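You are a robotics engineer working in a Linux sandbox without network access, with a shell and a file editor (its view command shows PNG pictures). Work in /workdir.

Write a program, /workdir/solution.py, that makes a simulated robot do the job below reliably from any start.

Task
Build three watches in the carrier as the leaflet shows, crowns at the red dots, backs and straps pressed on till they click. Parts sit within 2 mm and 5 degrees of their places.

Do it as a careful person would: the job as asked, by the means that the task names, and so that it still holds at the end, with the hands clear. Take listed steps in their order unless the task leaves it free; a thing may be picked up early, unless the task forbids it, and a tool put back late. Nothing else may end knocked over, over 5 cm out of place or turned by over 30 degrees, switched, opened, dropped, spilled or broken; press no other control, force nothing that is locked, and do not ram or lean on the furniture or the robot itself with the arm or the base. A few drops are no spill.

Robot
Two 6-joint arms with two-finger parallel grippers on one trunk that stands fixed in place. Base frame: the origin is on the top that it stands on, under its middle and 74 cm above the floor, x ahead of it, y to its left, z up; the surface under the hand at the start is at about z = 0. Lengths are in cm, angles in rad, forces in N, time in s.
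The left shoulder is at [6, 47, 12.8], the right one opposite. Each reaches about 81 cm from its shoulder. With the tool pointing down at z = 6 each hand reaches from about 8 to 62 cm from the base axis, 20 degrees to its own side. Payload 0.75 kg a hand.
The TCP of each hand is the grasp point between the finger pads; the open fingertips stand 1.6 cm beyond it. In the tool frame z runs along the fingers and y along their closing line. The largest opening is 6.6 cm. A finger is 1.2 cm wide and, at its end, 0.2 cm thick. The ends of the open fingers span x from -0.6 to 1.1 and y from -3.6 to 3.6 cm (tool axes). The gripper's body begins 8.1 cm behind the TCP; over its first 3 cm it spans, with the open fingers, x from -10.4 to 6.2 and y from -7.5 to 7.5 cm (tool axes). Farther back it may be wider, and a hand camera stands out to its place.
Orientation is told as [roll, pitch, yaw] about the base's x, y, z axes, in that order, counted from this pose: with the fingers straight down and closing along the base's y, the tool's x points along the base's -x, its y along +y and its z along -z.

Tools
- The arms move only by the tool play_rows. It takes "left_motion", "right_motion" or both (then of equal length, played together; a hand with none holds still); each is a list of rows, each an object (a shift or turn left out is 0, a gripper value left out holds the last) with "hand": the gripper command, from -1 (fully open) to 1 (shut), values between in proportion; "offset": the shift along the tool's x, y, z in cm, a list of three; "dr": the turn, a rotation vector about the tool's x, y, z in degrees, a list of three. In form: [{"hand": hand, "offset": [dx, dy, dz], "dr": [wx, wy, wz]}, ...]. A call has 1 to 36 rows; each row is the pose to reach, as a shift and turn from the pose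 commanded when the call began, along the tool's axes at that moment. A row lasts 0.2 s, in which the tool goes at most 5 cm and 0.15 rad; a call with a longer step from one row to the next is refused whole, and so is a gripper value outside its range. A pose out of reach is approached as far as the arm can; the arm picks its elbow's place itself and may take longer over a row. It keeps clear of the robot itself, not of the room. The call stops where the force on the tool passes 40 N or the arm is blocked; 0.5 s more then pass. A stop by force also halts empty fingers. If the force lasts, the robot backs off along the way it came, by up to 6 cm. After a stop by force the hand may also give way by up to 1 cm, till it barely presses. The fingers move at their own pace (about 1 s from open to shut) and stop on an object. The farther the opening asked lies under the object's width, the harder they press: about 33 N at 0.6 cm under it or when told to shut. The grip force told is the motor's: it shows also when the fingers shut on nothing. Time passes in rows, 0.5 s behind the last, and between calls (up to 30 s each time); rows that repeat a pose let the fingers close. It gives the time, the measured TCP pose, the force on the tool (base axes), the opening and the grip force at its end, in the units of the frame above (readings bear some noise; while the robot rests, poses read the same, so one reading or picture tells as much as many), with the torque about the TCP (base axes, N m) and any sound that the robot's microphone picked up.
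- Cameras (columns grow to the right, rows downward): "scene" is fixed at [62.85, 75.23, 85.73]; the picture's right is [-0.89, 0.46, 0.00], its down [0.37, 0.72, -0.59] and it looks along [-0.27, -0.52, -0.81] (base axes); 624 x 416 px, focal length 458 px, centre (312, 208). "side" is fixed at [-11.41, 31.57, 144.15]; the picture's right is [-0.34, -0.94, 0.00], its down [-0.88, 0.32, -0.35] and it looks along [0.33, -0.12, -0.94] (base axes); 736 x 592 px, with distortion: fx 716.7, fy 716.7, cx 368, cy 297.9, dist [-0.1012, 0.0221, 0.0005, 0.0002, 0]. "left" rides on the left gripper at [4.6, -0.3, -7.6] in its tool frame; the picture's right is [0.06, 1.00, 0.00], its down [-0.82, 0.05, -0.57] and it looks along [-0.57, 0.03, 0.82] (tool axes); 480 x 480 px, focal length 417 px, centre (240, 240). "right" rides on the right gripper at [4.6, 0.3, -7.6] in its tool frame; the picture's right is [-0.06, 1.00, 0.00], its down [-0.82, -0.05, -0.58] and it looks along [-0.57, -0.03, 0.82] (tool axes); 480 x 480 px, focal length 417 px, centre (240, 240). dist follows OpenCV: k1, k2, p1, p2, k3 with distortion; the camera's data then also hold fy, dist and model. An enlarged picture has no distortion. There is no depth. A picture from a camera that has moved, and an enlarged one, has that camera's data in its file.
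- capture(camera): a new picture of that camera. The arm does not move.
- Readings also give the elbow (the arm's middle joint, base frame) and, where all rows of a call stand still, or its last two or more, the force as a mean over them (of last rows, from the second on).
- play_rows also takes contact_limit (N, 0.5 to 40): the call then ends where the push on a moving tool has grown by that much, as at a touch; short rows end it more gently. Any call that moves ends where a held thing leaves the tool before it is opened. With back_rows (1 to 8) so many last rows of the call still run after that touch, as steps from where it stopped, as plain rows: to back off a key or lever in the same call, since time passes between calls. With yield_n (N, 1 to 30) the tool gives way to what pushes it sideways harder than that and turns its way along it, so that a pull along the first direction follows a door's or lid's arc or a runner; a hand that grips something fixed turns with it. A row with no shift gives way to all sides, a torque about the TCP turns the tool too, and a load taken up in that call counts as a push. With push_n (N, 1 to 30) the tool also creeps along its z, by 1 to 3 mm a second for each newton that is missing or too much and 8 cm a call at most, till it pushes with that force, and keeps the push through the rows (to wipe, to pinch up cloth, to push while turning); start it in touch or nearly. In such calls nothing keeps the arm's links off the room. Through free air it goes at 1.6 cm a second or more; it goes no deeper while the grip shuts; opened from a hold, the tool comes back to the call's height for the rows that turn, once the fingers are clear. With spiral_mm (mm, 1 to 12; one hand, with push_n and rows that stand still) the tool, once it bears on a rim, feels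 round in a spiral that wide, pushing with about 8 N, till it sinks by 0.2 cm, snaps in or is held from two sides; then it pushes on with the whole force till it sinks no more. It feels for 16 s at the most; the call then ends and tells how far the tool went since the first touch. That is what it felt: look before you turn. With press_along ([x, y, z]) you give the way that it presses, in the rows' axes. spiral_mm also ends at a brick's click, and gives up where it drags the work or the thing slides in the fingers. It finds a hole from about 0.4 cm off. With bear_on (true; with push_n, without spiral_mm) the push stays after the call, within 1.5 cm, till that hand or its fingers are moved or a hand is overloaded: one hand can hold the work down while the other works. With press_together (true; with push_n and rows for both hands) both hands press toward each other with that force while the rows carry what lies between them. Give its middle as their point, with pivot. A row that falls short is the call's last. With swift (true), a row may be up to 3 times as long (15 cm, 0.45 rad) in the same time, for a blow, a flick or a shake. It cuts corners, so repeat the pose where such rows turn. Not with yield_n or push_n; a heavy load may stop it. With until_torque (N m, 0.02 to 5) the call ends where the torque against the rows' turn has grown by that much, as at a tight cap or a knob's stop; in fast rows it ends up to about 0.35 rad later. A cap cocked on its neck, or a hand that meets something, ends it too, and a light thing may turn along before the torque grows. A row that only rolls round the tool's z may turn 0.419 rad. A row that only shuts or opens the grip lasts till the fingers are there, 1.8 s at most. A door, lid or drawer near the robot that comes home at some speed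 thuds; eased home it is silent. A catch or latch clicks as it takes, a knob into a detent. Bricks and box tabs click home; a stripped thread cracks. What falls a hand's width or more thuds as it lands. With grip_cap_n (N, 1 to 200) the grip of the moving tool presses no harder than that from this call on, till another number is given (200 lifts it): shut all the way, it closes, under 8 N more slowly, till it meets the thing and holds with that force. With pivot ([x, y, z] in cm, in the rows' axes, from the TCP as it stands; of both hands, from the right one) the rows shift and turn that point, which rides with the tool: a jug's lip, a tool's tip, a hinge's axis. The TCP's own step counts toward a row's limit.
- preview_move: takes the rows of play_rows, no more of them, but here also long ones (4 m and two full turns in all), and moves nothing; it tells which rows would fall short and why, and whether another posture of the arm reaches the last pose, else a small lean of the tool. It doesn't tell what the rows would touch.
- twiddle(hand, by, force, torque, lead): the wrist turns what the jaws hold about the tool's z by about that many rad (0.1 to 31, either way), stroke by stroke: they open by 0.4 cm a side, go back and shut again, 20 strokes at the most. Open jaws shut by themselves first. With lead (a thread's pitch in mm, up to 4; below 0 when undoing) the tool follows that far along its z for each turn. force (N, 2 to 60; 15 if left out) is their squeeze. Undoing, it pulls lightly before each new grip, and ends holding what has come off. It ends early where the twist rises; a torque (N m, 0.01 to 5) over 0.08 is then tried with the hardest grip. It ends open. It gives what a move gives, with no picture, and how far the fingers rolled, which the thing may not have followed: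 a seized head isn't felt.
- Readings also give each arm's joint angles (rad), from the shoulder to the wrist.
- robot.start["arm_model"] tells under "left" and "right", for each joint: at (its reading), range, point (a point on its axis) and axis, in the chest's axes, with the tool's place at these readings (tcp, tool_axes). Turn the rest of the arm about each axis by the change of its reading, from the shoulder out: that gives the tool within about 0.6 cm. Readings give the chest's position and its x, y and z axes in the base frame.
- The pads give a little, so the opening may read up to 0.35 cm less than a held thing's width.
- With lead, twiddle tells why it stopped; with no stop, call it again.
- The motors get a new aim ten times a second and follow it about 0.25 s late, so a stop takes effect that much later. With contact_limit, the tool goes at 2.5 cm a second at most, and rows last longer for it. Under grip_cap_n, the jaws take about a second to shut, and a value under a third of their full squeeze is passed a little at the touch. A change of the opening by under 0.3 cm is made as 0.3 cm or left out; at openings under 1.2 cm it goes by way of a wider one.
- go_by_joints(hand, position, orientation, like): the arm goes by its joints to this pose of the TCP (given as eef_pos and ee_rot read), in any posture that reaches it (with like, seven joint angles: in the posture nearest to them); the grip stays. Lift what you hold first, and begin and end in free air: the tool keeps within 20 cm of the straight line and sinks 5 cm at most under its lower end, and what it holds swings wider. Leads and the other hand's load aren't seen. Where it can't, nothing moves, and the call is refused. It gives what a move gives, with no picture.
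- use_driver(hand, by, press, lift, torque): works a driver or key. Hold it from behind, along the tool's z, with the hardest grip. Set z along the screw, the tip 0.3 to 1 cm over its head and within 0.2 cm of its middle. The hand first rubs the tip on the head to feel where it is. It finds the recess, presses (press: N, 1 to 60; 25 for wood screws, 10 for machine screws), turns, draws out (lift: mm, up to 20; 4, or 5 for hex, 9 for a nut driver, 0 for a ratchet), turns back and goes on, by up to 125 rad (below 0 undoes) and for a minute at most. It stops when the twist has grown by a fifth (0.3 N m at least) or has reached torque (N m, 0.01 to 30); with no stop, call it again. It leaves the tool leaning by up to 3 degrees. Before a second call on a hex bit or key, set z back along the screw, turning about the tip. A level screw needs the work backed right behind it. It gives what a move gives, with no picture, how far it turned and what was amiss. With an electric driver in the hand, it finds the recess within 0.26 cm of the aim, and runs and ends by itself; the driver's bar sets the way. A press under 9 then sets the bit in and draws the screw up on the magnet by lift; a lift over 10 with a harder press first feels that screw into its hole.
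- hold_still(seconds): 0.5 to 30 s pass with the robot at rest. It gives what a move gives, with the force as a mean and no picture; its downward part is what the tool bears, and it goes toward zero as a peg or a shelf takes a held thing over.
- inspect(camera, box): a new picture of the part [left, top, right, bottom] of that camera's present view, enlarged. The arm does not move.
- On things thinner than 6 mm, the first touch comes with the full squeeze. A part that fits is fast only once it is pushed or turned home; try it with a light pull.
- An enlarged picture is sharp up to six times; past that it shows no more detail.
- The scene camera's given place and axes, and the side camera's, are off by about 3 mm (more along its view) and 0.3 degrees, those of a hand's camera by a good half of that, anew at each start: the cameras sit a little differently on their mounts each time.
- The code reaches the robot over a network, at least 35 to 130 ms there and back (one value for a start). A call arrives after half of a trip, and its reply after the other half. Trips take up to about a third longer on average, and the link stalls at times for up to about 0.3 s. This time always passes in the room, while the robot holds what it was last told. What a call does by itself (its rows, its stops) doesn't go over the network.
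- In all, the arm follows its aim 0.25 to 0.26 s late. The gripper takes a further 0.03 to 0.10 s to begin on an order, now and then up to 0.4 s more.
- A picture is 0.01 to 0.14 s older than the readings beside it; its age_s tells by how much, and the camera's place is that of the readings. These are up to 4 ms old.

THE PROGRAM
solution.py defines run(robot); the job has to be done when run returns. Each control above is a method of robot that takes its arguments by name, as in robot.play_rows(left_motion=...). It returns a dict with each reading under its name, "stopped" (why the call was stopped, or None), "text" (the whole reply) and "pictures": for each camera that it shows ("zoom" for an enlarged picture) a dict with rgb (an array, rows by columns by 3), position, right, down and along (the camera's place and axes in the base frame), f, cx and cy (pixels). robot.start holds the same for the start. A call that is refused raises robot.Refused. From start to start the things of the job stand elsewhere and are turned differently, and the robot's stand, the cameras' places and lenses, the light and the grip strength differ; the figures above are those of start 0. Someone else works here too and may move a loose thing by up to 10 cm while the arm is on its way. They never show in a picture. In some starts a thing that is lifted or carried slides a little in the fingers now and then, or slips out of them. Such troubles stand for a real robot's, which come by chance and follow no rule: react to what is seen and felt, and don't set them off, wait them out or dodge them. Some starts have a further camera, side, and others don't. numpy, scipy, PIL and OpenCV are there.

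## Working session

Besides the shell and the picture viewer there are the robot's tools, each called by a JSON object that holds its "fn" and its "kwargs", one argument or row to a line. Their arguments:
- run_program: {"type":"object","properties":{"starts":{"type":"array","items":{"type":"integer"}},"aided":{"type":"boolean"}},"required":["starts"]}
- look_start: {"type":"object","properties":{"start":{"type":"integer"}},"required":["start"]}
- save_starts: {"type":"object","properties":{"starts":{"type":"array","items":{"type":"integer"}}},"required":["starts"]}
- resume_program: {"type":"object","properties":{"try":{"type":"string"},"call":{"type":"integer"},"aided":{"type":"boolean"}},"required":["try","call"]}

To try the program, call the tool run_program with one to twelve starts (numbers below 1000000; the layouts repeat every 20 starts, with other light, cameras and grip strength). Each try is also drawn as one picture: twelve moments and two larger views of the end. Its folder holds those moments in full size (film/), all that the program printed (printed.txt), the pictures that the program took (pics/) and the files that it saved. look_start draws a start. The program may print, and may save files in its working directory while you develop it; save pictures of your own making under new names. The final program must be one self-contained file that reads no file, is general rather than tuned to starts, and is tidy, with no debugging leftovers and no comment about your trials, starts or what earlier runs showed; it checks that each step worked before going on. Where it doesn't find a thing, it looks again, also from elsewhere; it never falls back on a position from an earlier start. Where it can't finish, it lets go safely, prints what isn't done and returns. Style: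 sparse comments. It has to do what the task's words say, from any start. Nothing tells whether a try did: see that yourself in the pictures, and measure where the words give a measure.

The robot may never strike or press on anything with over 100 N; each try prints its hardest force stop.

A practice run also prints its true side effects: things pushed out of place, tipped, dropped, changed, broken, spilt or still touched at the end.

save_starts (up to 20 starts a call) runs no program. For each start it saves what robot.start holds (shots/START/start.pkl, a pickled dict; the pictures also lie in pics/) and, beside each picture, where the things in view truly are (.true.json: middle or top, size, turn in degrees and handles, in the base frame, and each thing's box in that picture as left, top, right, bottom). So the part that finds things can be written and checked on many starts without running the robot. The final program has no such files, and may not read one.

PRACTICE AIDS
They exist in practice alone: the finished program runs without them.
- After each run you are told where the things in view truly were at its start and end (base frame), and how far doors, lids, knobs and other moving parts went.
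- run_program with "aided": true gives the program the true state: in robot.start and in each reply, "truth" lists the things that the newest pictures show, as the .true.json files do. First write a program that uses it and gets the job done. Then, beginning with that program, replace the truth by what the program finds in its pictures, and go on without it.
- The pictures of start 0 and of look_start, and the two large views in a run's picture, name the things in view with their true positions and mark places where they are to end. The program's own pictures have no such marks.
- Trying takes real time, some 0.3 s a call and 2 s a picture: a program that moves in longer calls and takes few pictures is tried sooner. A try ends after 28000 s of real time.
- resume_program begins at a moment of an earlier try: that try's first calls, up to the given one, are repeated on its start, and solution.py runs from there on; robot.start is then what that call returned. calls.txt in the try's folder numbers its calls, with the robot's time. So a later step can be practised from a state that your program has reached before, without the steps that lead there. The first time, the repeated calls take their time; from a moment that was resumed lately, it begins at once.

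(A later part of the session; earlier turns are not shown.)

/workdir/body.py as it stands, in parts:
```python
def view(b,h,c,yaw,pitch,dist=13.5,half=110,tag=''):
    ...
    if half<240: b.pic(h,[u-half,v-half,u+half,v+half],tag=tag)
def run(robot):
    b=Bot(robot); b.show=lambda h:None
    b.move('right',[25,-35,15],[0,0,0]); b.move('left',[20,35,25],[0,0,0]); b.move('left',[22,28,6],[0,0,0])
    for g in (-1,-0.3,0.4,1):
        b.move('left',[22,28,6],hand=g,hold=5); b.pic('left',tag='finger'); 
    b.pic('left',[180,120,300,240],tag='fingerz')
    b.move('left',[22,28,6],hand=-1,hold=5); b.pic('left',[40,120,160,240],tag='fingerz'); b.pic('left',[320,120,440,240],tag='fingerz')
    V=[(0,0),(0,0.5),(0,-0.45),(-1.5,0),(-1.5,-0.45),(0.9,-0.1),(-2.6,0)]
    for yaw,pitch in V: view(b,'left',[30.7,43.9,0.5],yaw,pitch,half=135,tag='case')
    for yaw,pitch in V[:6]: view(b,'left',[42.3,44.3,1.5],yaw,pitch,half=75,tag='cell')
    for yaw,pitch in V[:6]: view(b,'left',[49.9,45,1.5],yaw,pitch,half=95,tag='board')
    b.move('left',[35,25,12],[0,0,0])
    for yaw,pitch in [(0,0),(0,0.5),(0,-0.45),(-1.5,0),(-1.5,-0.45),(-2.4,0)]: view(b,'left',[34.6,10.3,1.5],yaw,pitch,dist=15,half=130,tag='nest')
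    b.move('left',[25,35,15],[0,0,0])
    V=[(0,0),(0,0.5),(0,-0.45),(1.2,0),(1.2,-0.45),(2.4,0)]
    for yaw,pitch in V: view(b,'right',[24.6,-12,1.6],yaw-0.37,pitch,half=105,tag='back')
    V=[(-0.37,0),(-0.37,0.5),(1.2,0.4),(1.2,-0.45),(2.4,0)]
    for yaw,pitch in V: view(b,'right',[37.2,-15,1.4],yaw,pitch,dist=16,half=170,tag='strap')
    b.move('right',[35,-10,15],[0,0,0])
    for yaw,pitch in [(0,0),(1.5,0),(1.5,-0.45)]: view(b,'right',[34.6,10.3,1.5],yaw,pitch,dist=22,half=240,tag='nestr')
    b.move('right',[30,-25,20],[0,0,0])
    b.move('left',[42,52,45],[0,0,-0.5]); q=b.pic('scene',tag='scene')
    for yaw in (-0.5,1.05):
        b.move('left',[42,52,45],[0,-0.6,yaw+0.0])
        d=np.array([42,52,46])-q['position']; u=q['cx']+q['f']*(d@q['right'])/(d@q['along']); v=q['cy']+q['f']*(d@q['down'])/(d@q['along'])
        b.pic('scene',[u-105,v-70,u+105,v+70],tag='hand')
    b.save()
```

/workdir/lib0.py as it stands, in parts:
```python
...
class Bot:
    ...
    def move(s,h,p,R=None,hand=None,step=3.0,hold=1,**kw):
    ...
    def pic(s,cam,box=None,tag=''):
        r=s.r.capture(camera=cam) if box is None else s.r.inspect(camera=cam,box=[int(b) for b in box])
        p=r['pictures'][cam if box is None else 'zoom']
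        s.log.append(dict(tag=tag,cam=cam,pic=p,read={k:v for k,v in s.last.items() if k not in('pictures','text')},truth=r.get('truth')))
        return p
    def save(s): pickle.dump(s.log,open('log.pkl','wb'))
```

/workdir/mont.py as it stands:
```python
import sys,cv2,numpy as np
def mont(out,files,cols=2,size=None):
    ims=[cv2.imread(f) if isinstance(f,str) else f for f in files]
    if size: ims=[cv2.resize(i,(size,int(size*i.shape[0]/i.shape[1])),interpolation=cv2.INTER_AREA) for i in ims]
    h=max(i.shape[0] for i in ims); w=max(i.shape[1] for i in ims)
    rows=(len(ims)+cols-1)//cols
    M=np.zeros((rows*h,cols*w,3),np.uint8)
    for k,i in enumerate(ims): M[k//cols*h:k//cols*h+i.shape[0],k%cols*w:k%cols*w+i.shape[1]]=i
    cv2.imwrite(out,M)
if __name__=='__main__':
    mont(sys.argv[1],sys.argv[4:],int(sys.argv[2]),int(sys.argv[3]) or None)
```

```bash
cd /workdir; python3 -c "
import pickle,numpy as np
from mont import mont
L=pickle.load(open('runs/005_start0/log.pkl','rb'))
def g(*t): return [l['pic']['rgb'][...,::-1] for l in L if l['tag'] in t]
mont('v/a.png',g('case')[1:7],3)
mont('v/b.png',[g('cell')[i] for i in (1,2,4)]+[g('board')[i] for i in (1,2,4)],3)
mont('v/c.png',[g('back')[i] for i in (2,4)]+[g('strap')[i] for i in (3,)]+[g('nest')[i] for i in (1,2,4)],3)
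mont('v/d.png',g('finger')[1:]+g('fingerz')[:1]+[i[:,72:552] for i in g('hand')],3)
print([(l['tag'],l['read']['left_opening']) for l in L[:7]])
"
```

```text
[('finger', 6.59), ('finger', 4.3), ('finger', 2.0), ('finger', 0.0), ('fingerz', 0.0), ('fingerz', 6.59), ('fingerz', 6.59)]
```

View /workdir/v/a.png

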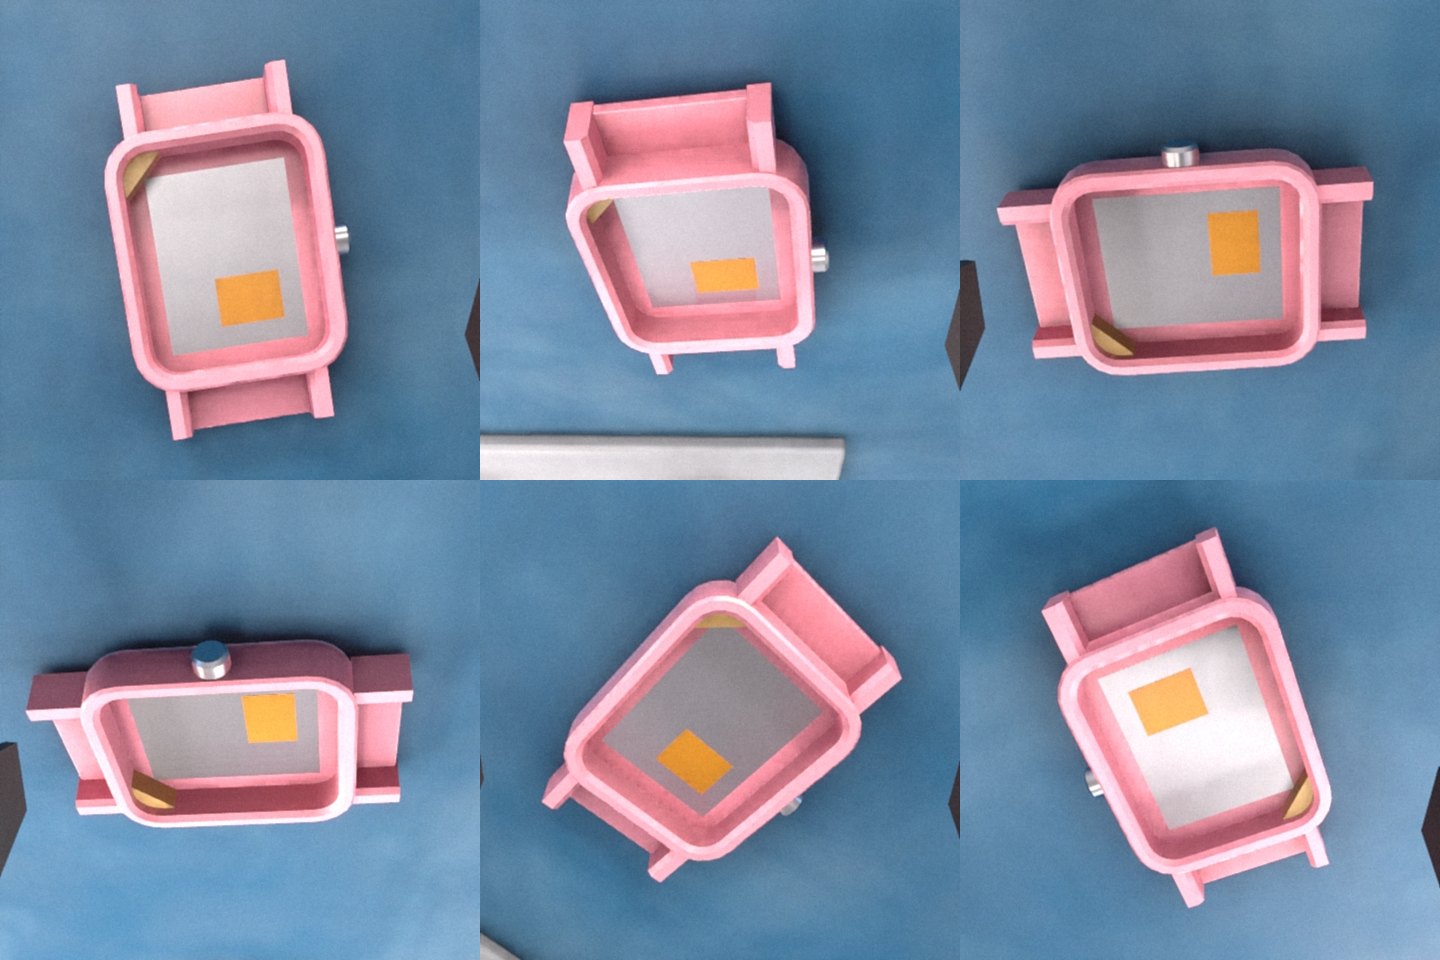

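View /workdir/v/b.png

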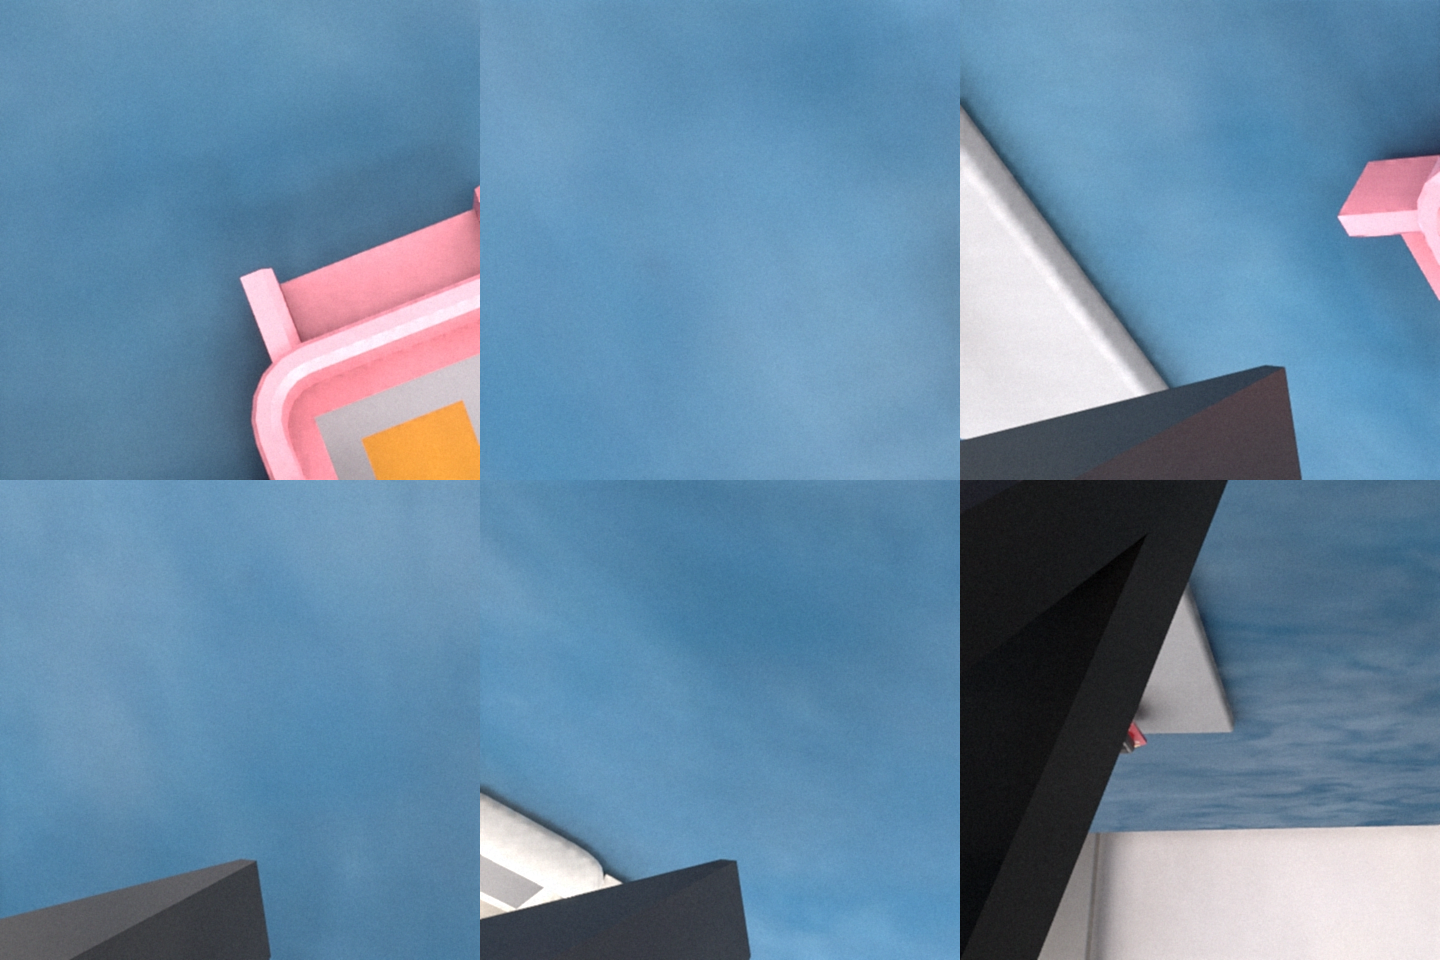

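View /workdir/v/c.png

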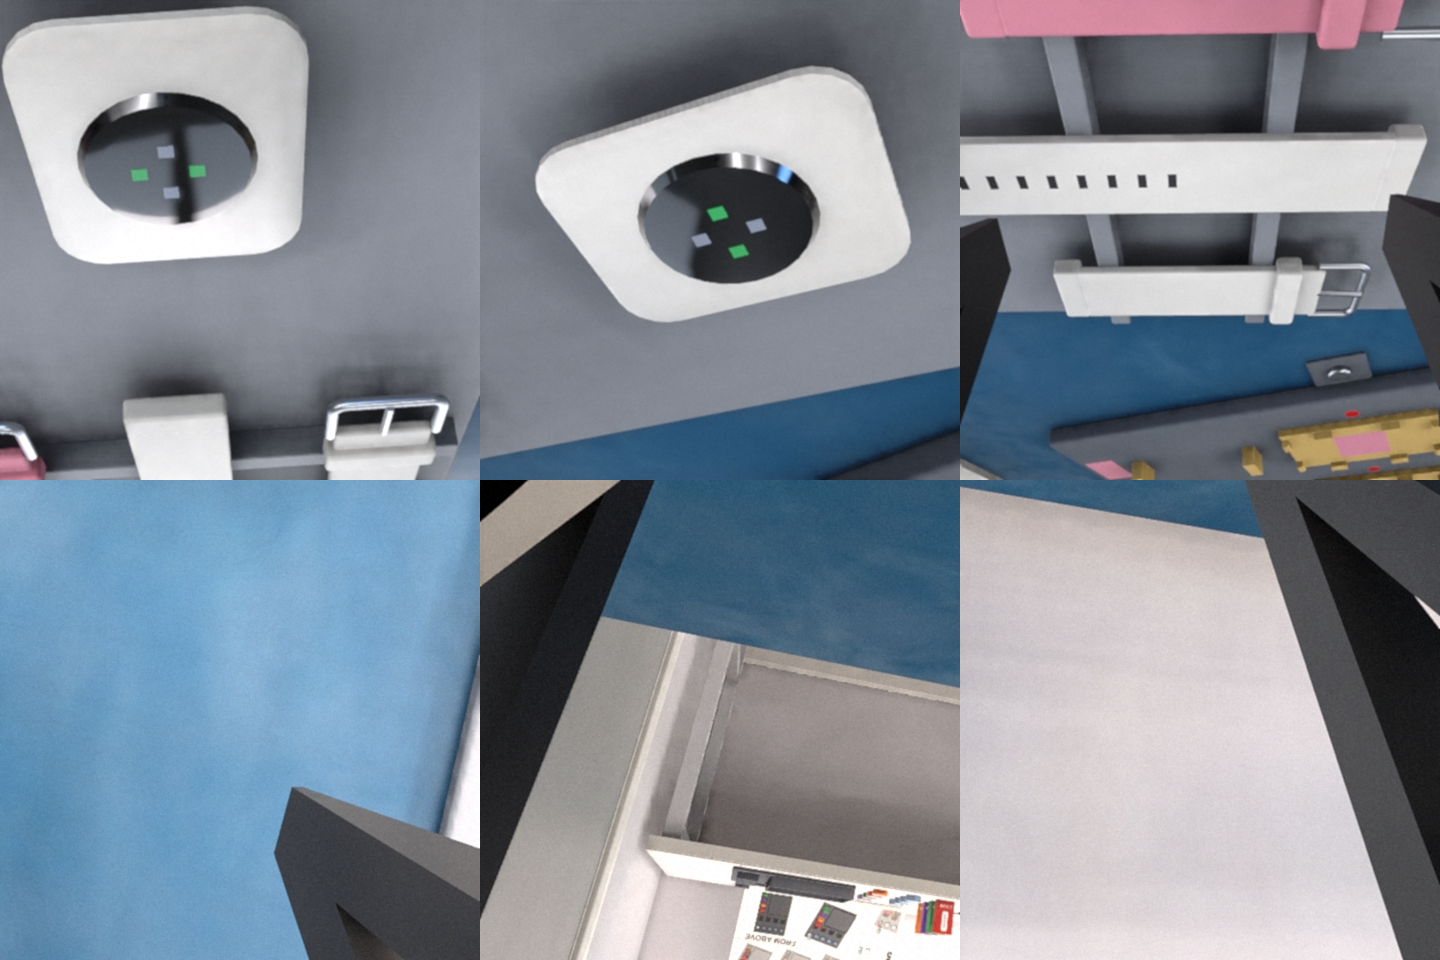

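View /workdir/v/d.png

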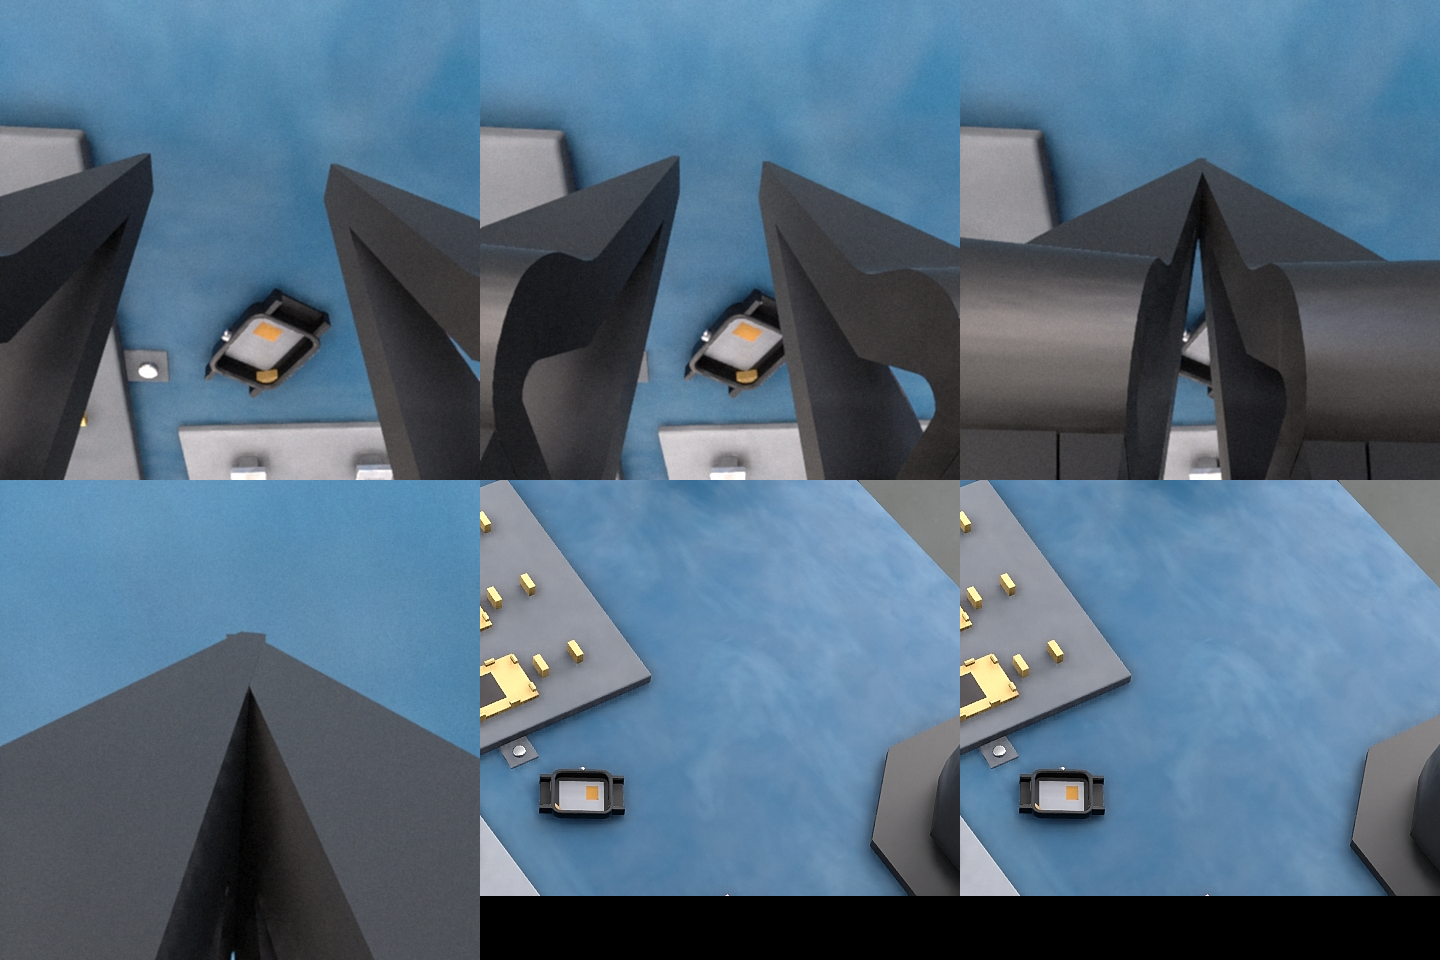

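```bash
cd /workdir; python3 -c "
import pickle,numpy as np
L=pickle.load(open('runs/005_start0/log.pkl','rb'))
for i,l in enumerate(L):
    if l['tag'].endswith('full'):
        h=l['cam'];r=l['read'];print(i,l['tag'],r[h+'_eef_pos'],r[h+'_ee_rot'],r[h+'_joint angles'],r['stopped'])
" | sed -n '4,12p;26,45p'
```

```text
13 case_full [31.09, 44.48, 5.61] [0.007, -0.017, -1.494] [0.087, -0.168, 0.0, 2.374, 0.021, 0.925, -1.421] None
15 case_full [30.97, 46.45, 4.82] [0.011, -0.457, -1.508] [-0.328, -0.077, 0.0, 2.398, 0.531, 1.007, -2.164] None
17 case_full [29.74, 42.86, 5.49] [-0.012, -0.094, 0.901] [0.239, -0.227, 0.0, 2.442, -0.105, 0.878, 1.203] None
19 case_full [31.19, 43.75, 5.59] [-0.014, -0.009, 2.911] [0.138, -0.15, 0.0, 2.356, -0.017, 0.942, 3.06] None
21 cell_full [31.29, 43.88, 6.58] [-0.004, -0.009, 2.929] [0.126, -0.169, 0.0, 2.335, -0.005, 0.984, 3.058] None
23 cell_full [28.96, 44.39, 6.42] [-0.009, 0.494, 2.929] [0.058, -0.553, 0.0, 2.745, 0.141, 0.464, 2.878] None
25 cell_full [32.24, 43.87, 5.89] [0.009, -0.223, 2.923] [0.127, 0.014, 0.0, 2.173, -0.012, 1.178, 3.056] None
27 cell_full [29.19, 44.03, 6.09] [-0.232, 0.019, 1.424] [0.103, -0.382, 0.0, 2.569, 0.045, 0.723, 1.497] None
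29 cell_full [28.99, 42.01, 5.19] [-0.249, -0.415, 1.534] [0.616, -0.199, 0.0, 2.524, -0.616, 0.927, 2.501] None
57 back_full [23.89, -11.87, 7.27] [0.019, -0.005, -0.368] [1.101, 0.216, 0.0, 1.824, -0.002, 1.08, 1.471] None
59 back_full [26.07, -12.74, 7.0] [0.022, 0.496, -0.358] [0.813, 0.344, 0.0, 1.731, 0.485, 1.286, 0.986] None
61 back_full [21.98, -11.1, 6.37] [0.024, -0.45, -0.382] [1.374, 0.276, 0.0, 1.845, -0.497, 1.134, 1.99] None
63 back_full [24.37, -12.63, 7.28] [0.007, -0.016, 0.833] [1.079, 0.206, 0.0, 1.84, 0.003, 1.08, 0.244] None
65 back_full [23.08, -14.18, 6.17] [0.005, -0.463, 0.826] [1.169, -0.026, 0.0, 2.278, -0.328, 0.469, 0.602] None
67 back_full [25.39, -12.45, 7.25] [-0.017, -0.014, 2.025] [1.059, 0.222, 0.0, 1.817, 0.002, 1.08, -0.967] None
69 strap_full [35.45, -14.52, 9.37] [0.017, 0.0, -0.366] [0.831, 0.326, 0.0, 1.583, 0.009, 1.216, 1.194] None
71 strap_full [38.85, -15.86, 9.24] [0.017, 0.498, -0.36] [0.583, 0.564, 0.0, 1.285, 0.408, 1.588, 0.892] None
73 strap_full [37.93, -14.15, 7.88] [0.016, 0.412, 1.201] [0.853, 0.702, 0.0, 1.059, -0.124, 1.773, -0.347] None
75 strap_full [35.69, -19.37, 7.19] [0.01, -0.459, 1.199] [0.627, 0.08, 0.0, 2.1, 0.44, 0.621, -0.892] None
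77 strap_full [38.85, -15.92, 9.41] [-0.016, -0.005, 2.397] [0.756, 0.37, 0.0, 1.515, 0.007, 1.243, -1.642] None
79 nestr_full [32.14, 2.83, 12.64] [-0.022, 0.016, 0.0] [1.087, 0.923, 0.0, 0.429, 0.003, 1.817, 1.086] None
80 nestr_full [36.08, -0.96, 12.79] [0.015, 0.028, 1.497] [0.991, 0.812, 0.0, 0.637, 0.0, 1.726, -0.506] None
81 nestr_full [35.78, -6.06, 10.88] [0.014, -0.445, 1.497] [0.833, 0.337, 0.0, 1.583, 0.36, 0.904, -0.846] None
```

```bash
cd /workdir; cat > kin.py <<'E'
import numpy as np, pickle
from scipy.spatial.transform import Rotation as Rot
R0=np.diag([-1.,1,-1])
def rpy(r): return Rot.from_euler('xyz',r).as_matrix()@R0
def fk(m,q,chest):
    R=np.eye(3);t=np.zeros(3)
    for i in range(7):
        a=np.array(m['axis'][i]); 
        if not a.any(): continue
        Ri=Rot.from_rotvec(a/np.linalg.norm(a)*(q[i]-m['at'][i])).as_matrix(); c=np.array(m['point'][i])
        t=t+R@(c-Ri@c); R=R@Ri
    return R@m['tcp']+t+chest, R@np.array(m['tool_axes']).T
if __name__=='__main__':
    s=pickle.load(open('shots/0/start.pkl','rb'))
    L=pickle.load(open('runs/005_start0/log.pkl','rb'))
    for l in L[7::6]:
        h=l['cam'];r=l['read']
        if h=='scene':continue
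        p,R=fk(s['arm_model'][h],r[h+'_joint angles'],[0,0,12.81])
        print(h,(p-r[h+'_eef_pos']).round(2),Rot.from_matrix(R@rpy(r[h+'_ee_rot']).T).as_rotvec().round(3))
E
python3 kin.py
python3 - <<'E'
s=open('/workdir/body.py').read()
s=s[:s.index('def run')]+'''def run(robot):
    b=Bot(robot); b.show=lambda h:None
    b.move('right',[25,-35,15],[0,0,0]); b.move('left',[35,40,15],[0,0,0])
    V=[(0,0),(0,0.5),(0,-0.45),(-1.5,0),(-1.5,-0.45),(0.9,-0.1)]
    for yaw,pitch in V[:6]: view(b,'left',[42.3,44.3,1.5],yaw,pitch,half=75,tag='cell')
    for yaw,pitch in V[:6]: view(b,'left',[49.9,45,1.5],yaw,pitch,half=95,tag='board')
    b.move('left',[35,25,12],[0,0,0])
    for yaw,pitch in [(0,0),(0,0.5),(0,-0.45),(-1.5,0),(-1.5,-0.45),(-2.4,0)]: view(b,'left',[34.6,10.3,1.5],yaw,pitch,dist=15,half=130,tag='nest')
    b.move('left',[35,12,25],[0,0,-1.0]); b.move('left',[38,12,25],[0,-0.6,0]); b.pic('left',tag='leaf_full')
    for bx in [[0,140,160,300],[160,140,320,300],[0,0,240,240],[140,0,380,240]]: b.pic('left',bx,tag='leaf')
    b.move('left',[35,8,20],[0,0,0],hand=0.4)
    b.move('right',[30,-20,20],[0,0,0]); b.move('right',[35,-8,20],[0,-0.8,1.57]); b.pic('right',tag='hand_full'); b.pic('right',[140,140,340,340],tag='hand')
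    b.move('left',[35,8,20],[0,0,-1.57],hand=0.4); b.pic('right',tag='hand_full'); b.pic('right',[140,140,340,340],tag='hand')
    b.move('left',[35,8,20],[0,0,-1.57],hand=1,hold=5); b.pic('right',[140,140,340,340],tag='hand')
    b.save()
'''
open('/workdir/body.py','w').write(s)
E
cat lib0.py body.py > solution.py
```

```text
left [-0.02  0.02  0.01] [0.001 0.001 0.001]
left [0.01 0.   0.01] [-0.002 -0.001 -0.001]
left [0.04 0.03 0.01] [-0.001 -0.     0.002]
left [0.01 0.01 0.03] [0.    0.001 0.   ]
left [0.03 0.01 0.03] [-0.     0.    -0.001]
left [-0.02  0.01  0.  ] [0.    0.    0.001]
left [ 0.02 -0.02  0.03] [-0.    -0.001 -0.   ]
left [ 0.04 -0.06  0.05] [ 0.    -0.001 -0.002]
left [-0.01  0.03 -0.02] [-0.001  0.001  0.001]
right [-0.01  0.02  0.03] [ 0.001 -0.001 -0.   ]
right [-0.02  0.03  0.01] [ 0.001  0.    -0.   ]
right [-0.    0.04  0.01] [ 0.002 -0.     0.001]
right [-0.02 -0.01  0.07] [-0.001 -0.001  0.001]
```

{"fn": "run_program", "kwargs": {
  "starts": [0],
  "aided": true
}}

```text
start 0: the program ran to its end; ended at 109 s after 110 calls; force stops 0; side effects: none; picture: runs/006_start0/film.png
truly, at the start (base frame, cm): black watch case middle [32.7, 29.3, 0.5], turned -119.0 degrees; framed main board middle [49.9, 45.0, 1.5], turned -85.0 degrees; silver watch cell middle [42.3, 44.3, 1.5], turned -85.0 degrees; white watch case middle [37.7, 59.0, 0.5], turned 56.0 degrees; framed main board middle [50.6, 37.5, 1.5], turned -85.0 degrees; silver watch cell middle [43.0, 36.8, 1.5], turned -85.0 degrees; pink watch case middle [30.7, 43.9, 0.5], turned 101.0 degrees; framed main board middle [51.3, 30.1, 1.5], turned -85.0 degrees; silver watch cell middle [43.7, 29.4, 1.5], turned -85.0 degrees; black back cover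 middle [19.3, -26.0, 1.6], turned -111.0 degrees; black buckle strap middle [31.0, -29.7, 1.4], turned -111.0 degrees; black holed strap middle [30.6, -34.5, 1.3], turned -111.0 degrees; white back cover middle [24.6, -12.0, 1.6], turned -111.0 degrees; white buckle strap middle [37.4, -12.5, 1.4], turned -111.0 degrees; white holed strap middle [37.1, -17.3, 1.3], turned -111.0 degrees; pink back cover middle [22.0, -19.0, 1.6], turned -111.0 degrees
truly, at the end (base frame, cm): black watch case middle [32.7, 29.3, 0.5], turned -119.0 degrees; framed main board middle [49.9, 45.0, 1.5], turned -85.0 degrees; silver watch cell middle [42.3, 44.3, 1.5], turned -85.0 degrees; white watch case middle [37.7, 59.0, 0.5], turned 56.0 degrees; framed main board middle [50.6, 37.5, 1.5], turned -85.0 degrees; silver watch cell middle [43.0, 36.8, 1.5], turned -85.0 degrees; pink watch case middle [30.7, 43.9, 0.5], turned 101.0 degrees; framed main board middle [51.3, 30.1, 1.5], turned -85.0 degrees; silver watch cell middle [43.7, 29.4, 1.5], turned -85.0 degrees; black back cover middle [19.3, -26.0, 1.6], turned -111.0 degrees; black buckle strap middle [31.0, -29.7, 1.4], turned -111.0 degrees; black holed strap middle [30.6, -34.5, 1.3], turned -111.0 degrees; white back cover middle [24.6, -12.0, 1.6], turned -111.0 degrees; white buckle strap middle [37.4, -12.5, 1.4], turned -111.0 degrees; white holed strap middle [37.1, -17.3, 1.3], turned -111.0 degrees; pink back cover middle [22.0, -19.0, 1.6], turned -111.0 degrees
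```

```bash
cd /workdir; python3 -c "
import pickle,numpy as np
from mont import mont
L=pickle.load(open('runs/006_start0/log.pkl','rb'))
def g(*t): return [l['pic']['rgb'][...,::-1] for l in L if l['tag'] in t]
mont('v/b.png',[g('cell')[i] for i in (1,2,4)]+[g('board')[i] for i in (1,2,4)],3)
mont('v/c.png',[g('nest')[i] for i in (2,4)]+g('leaf')[:1]+g('hand'),3)
"
```

```text
(no output)
```

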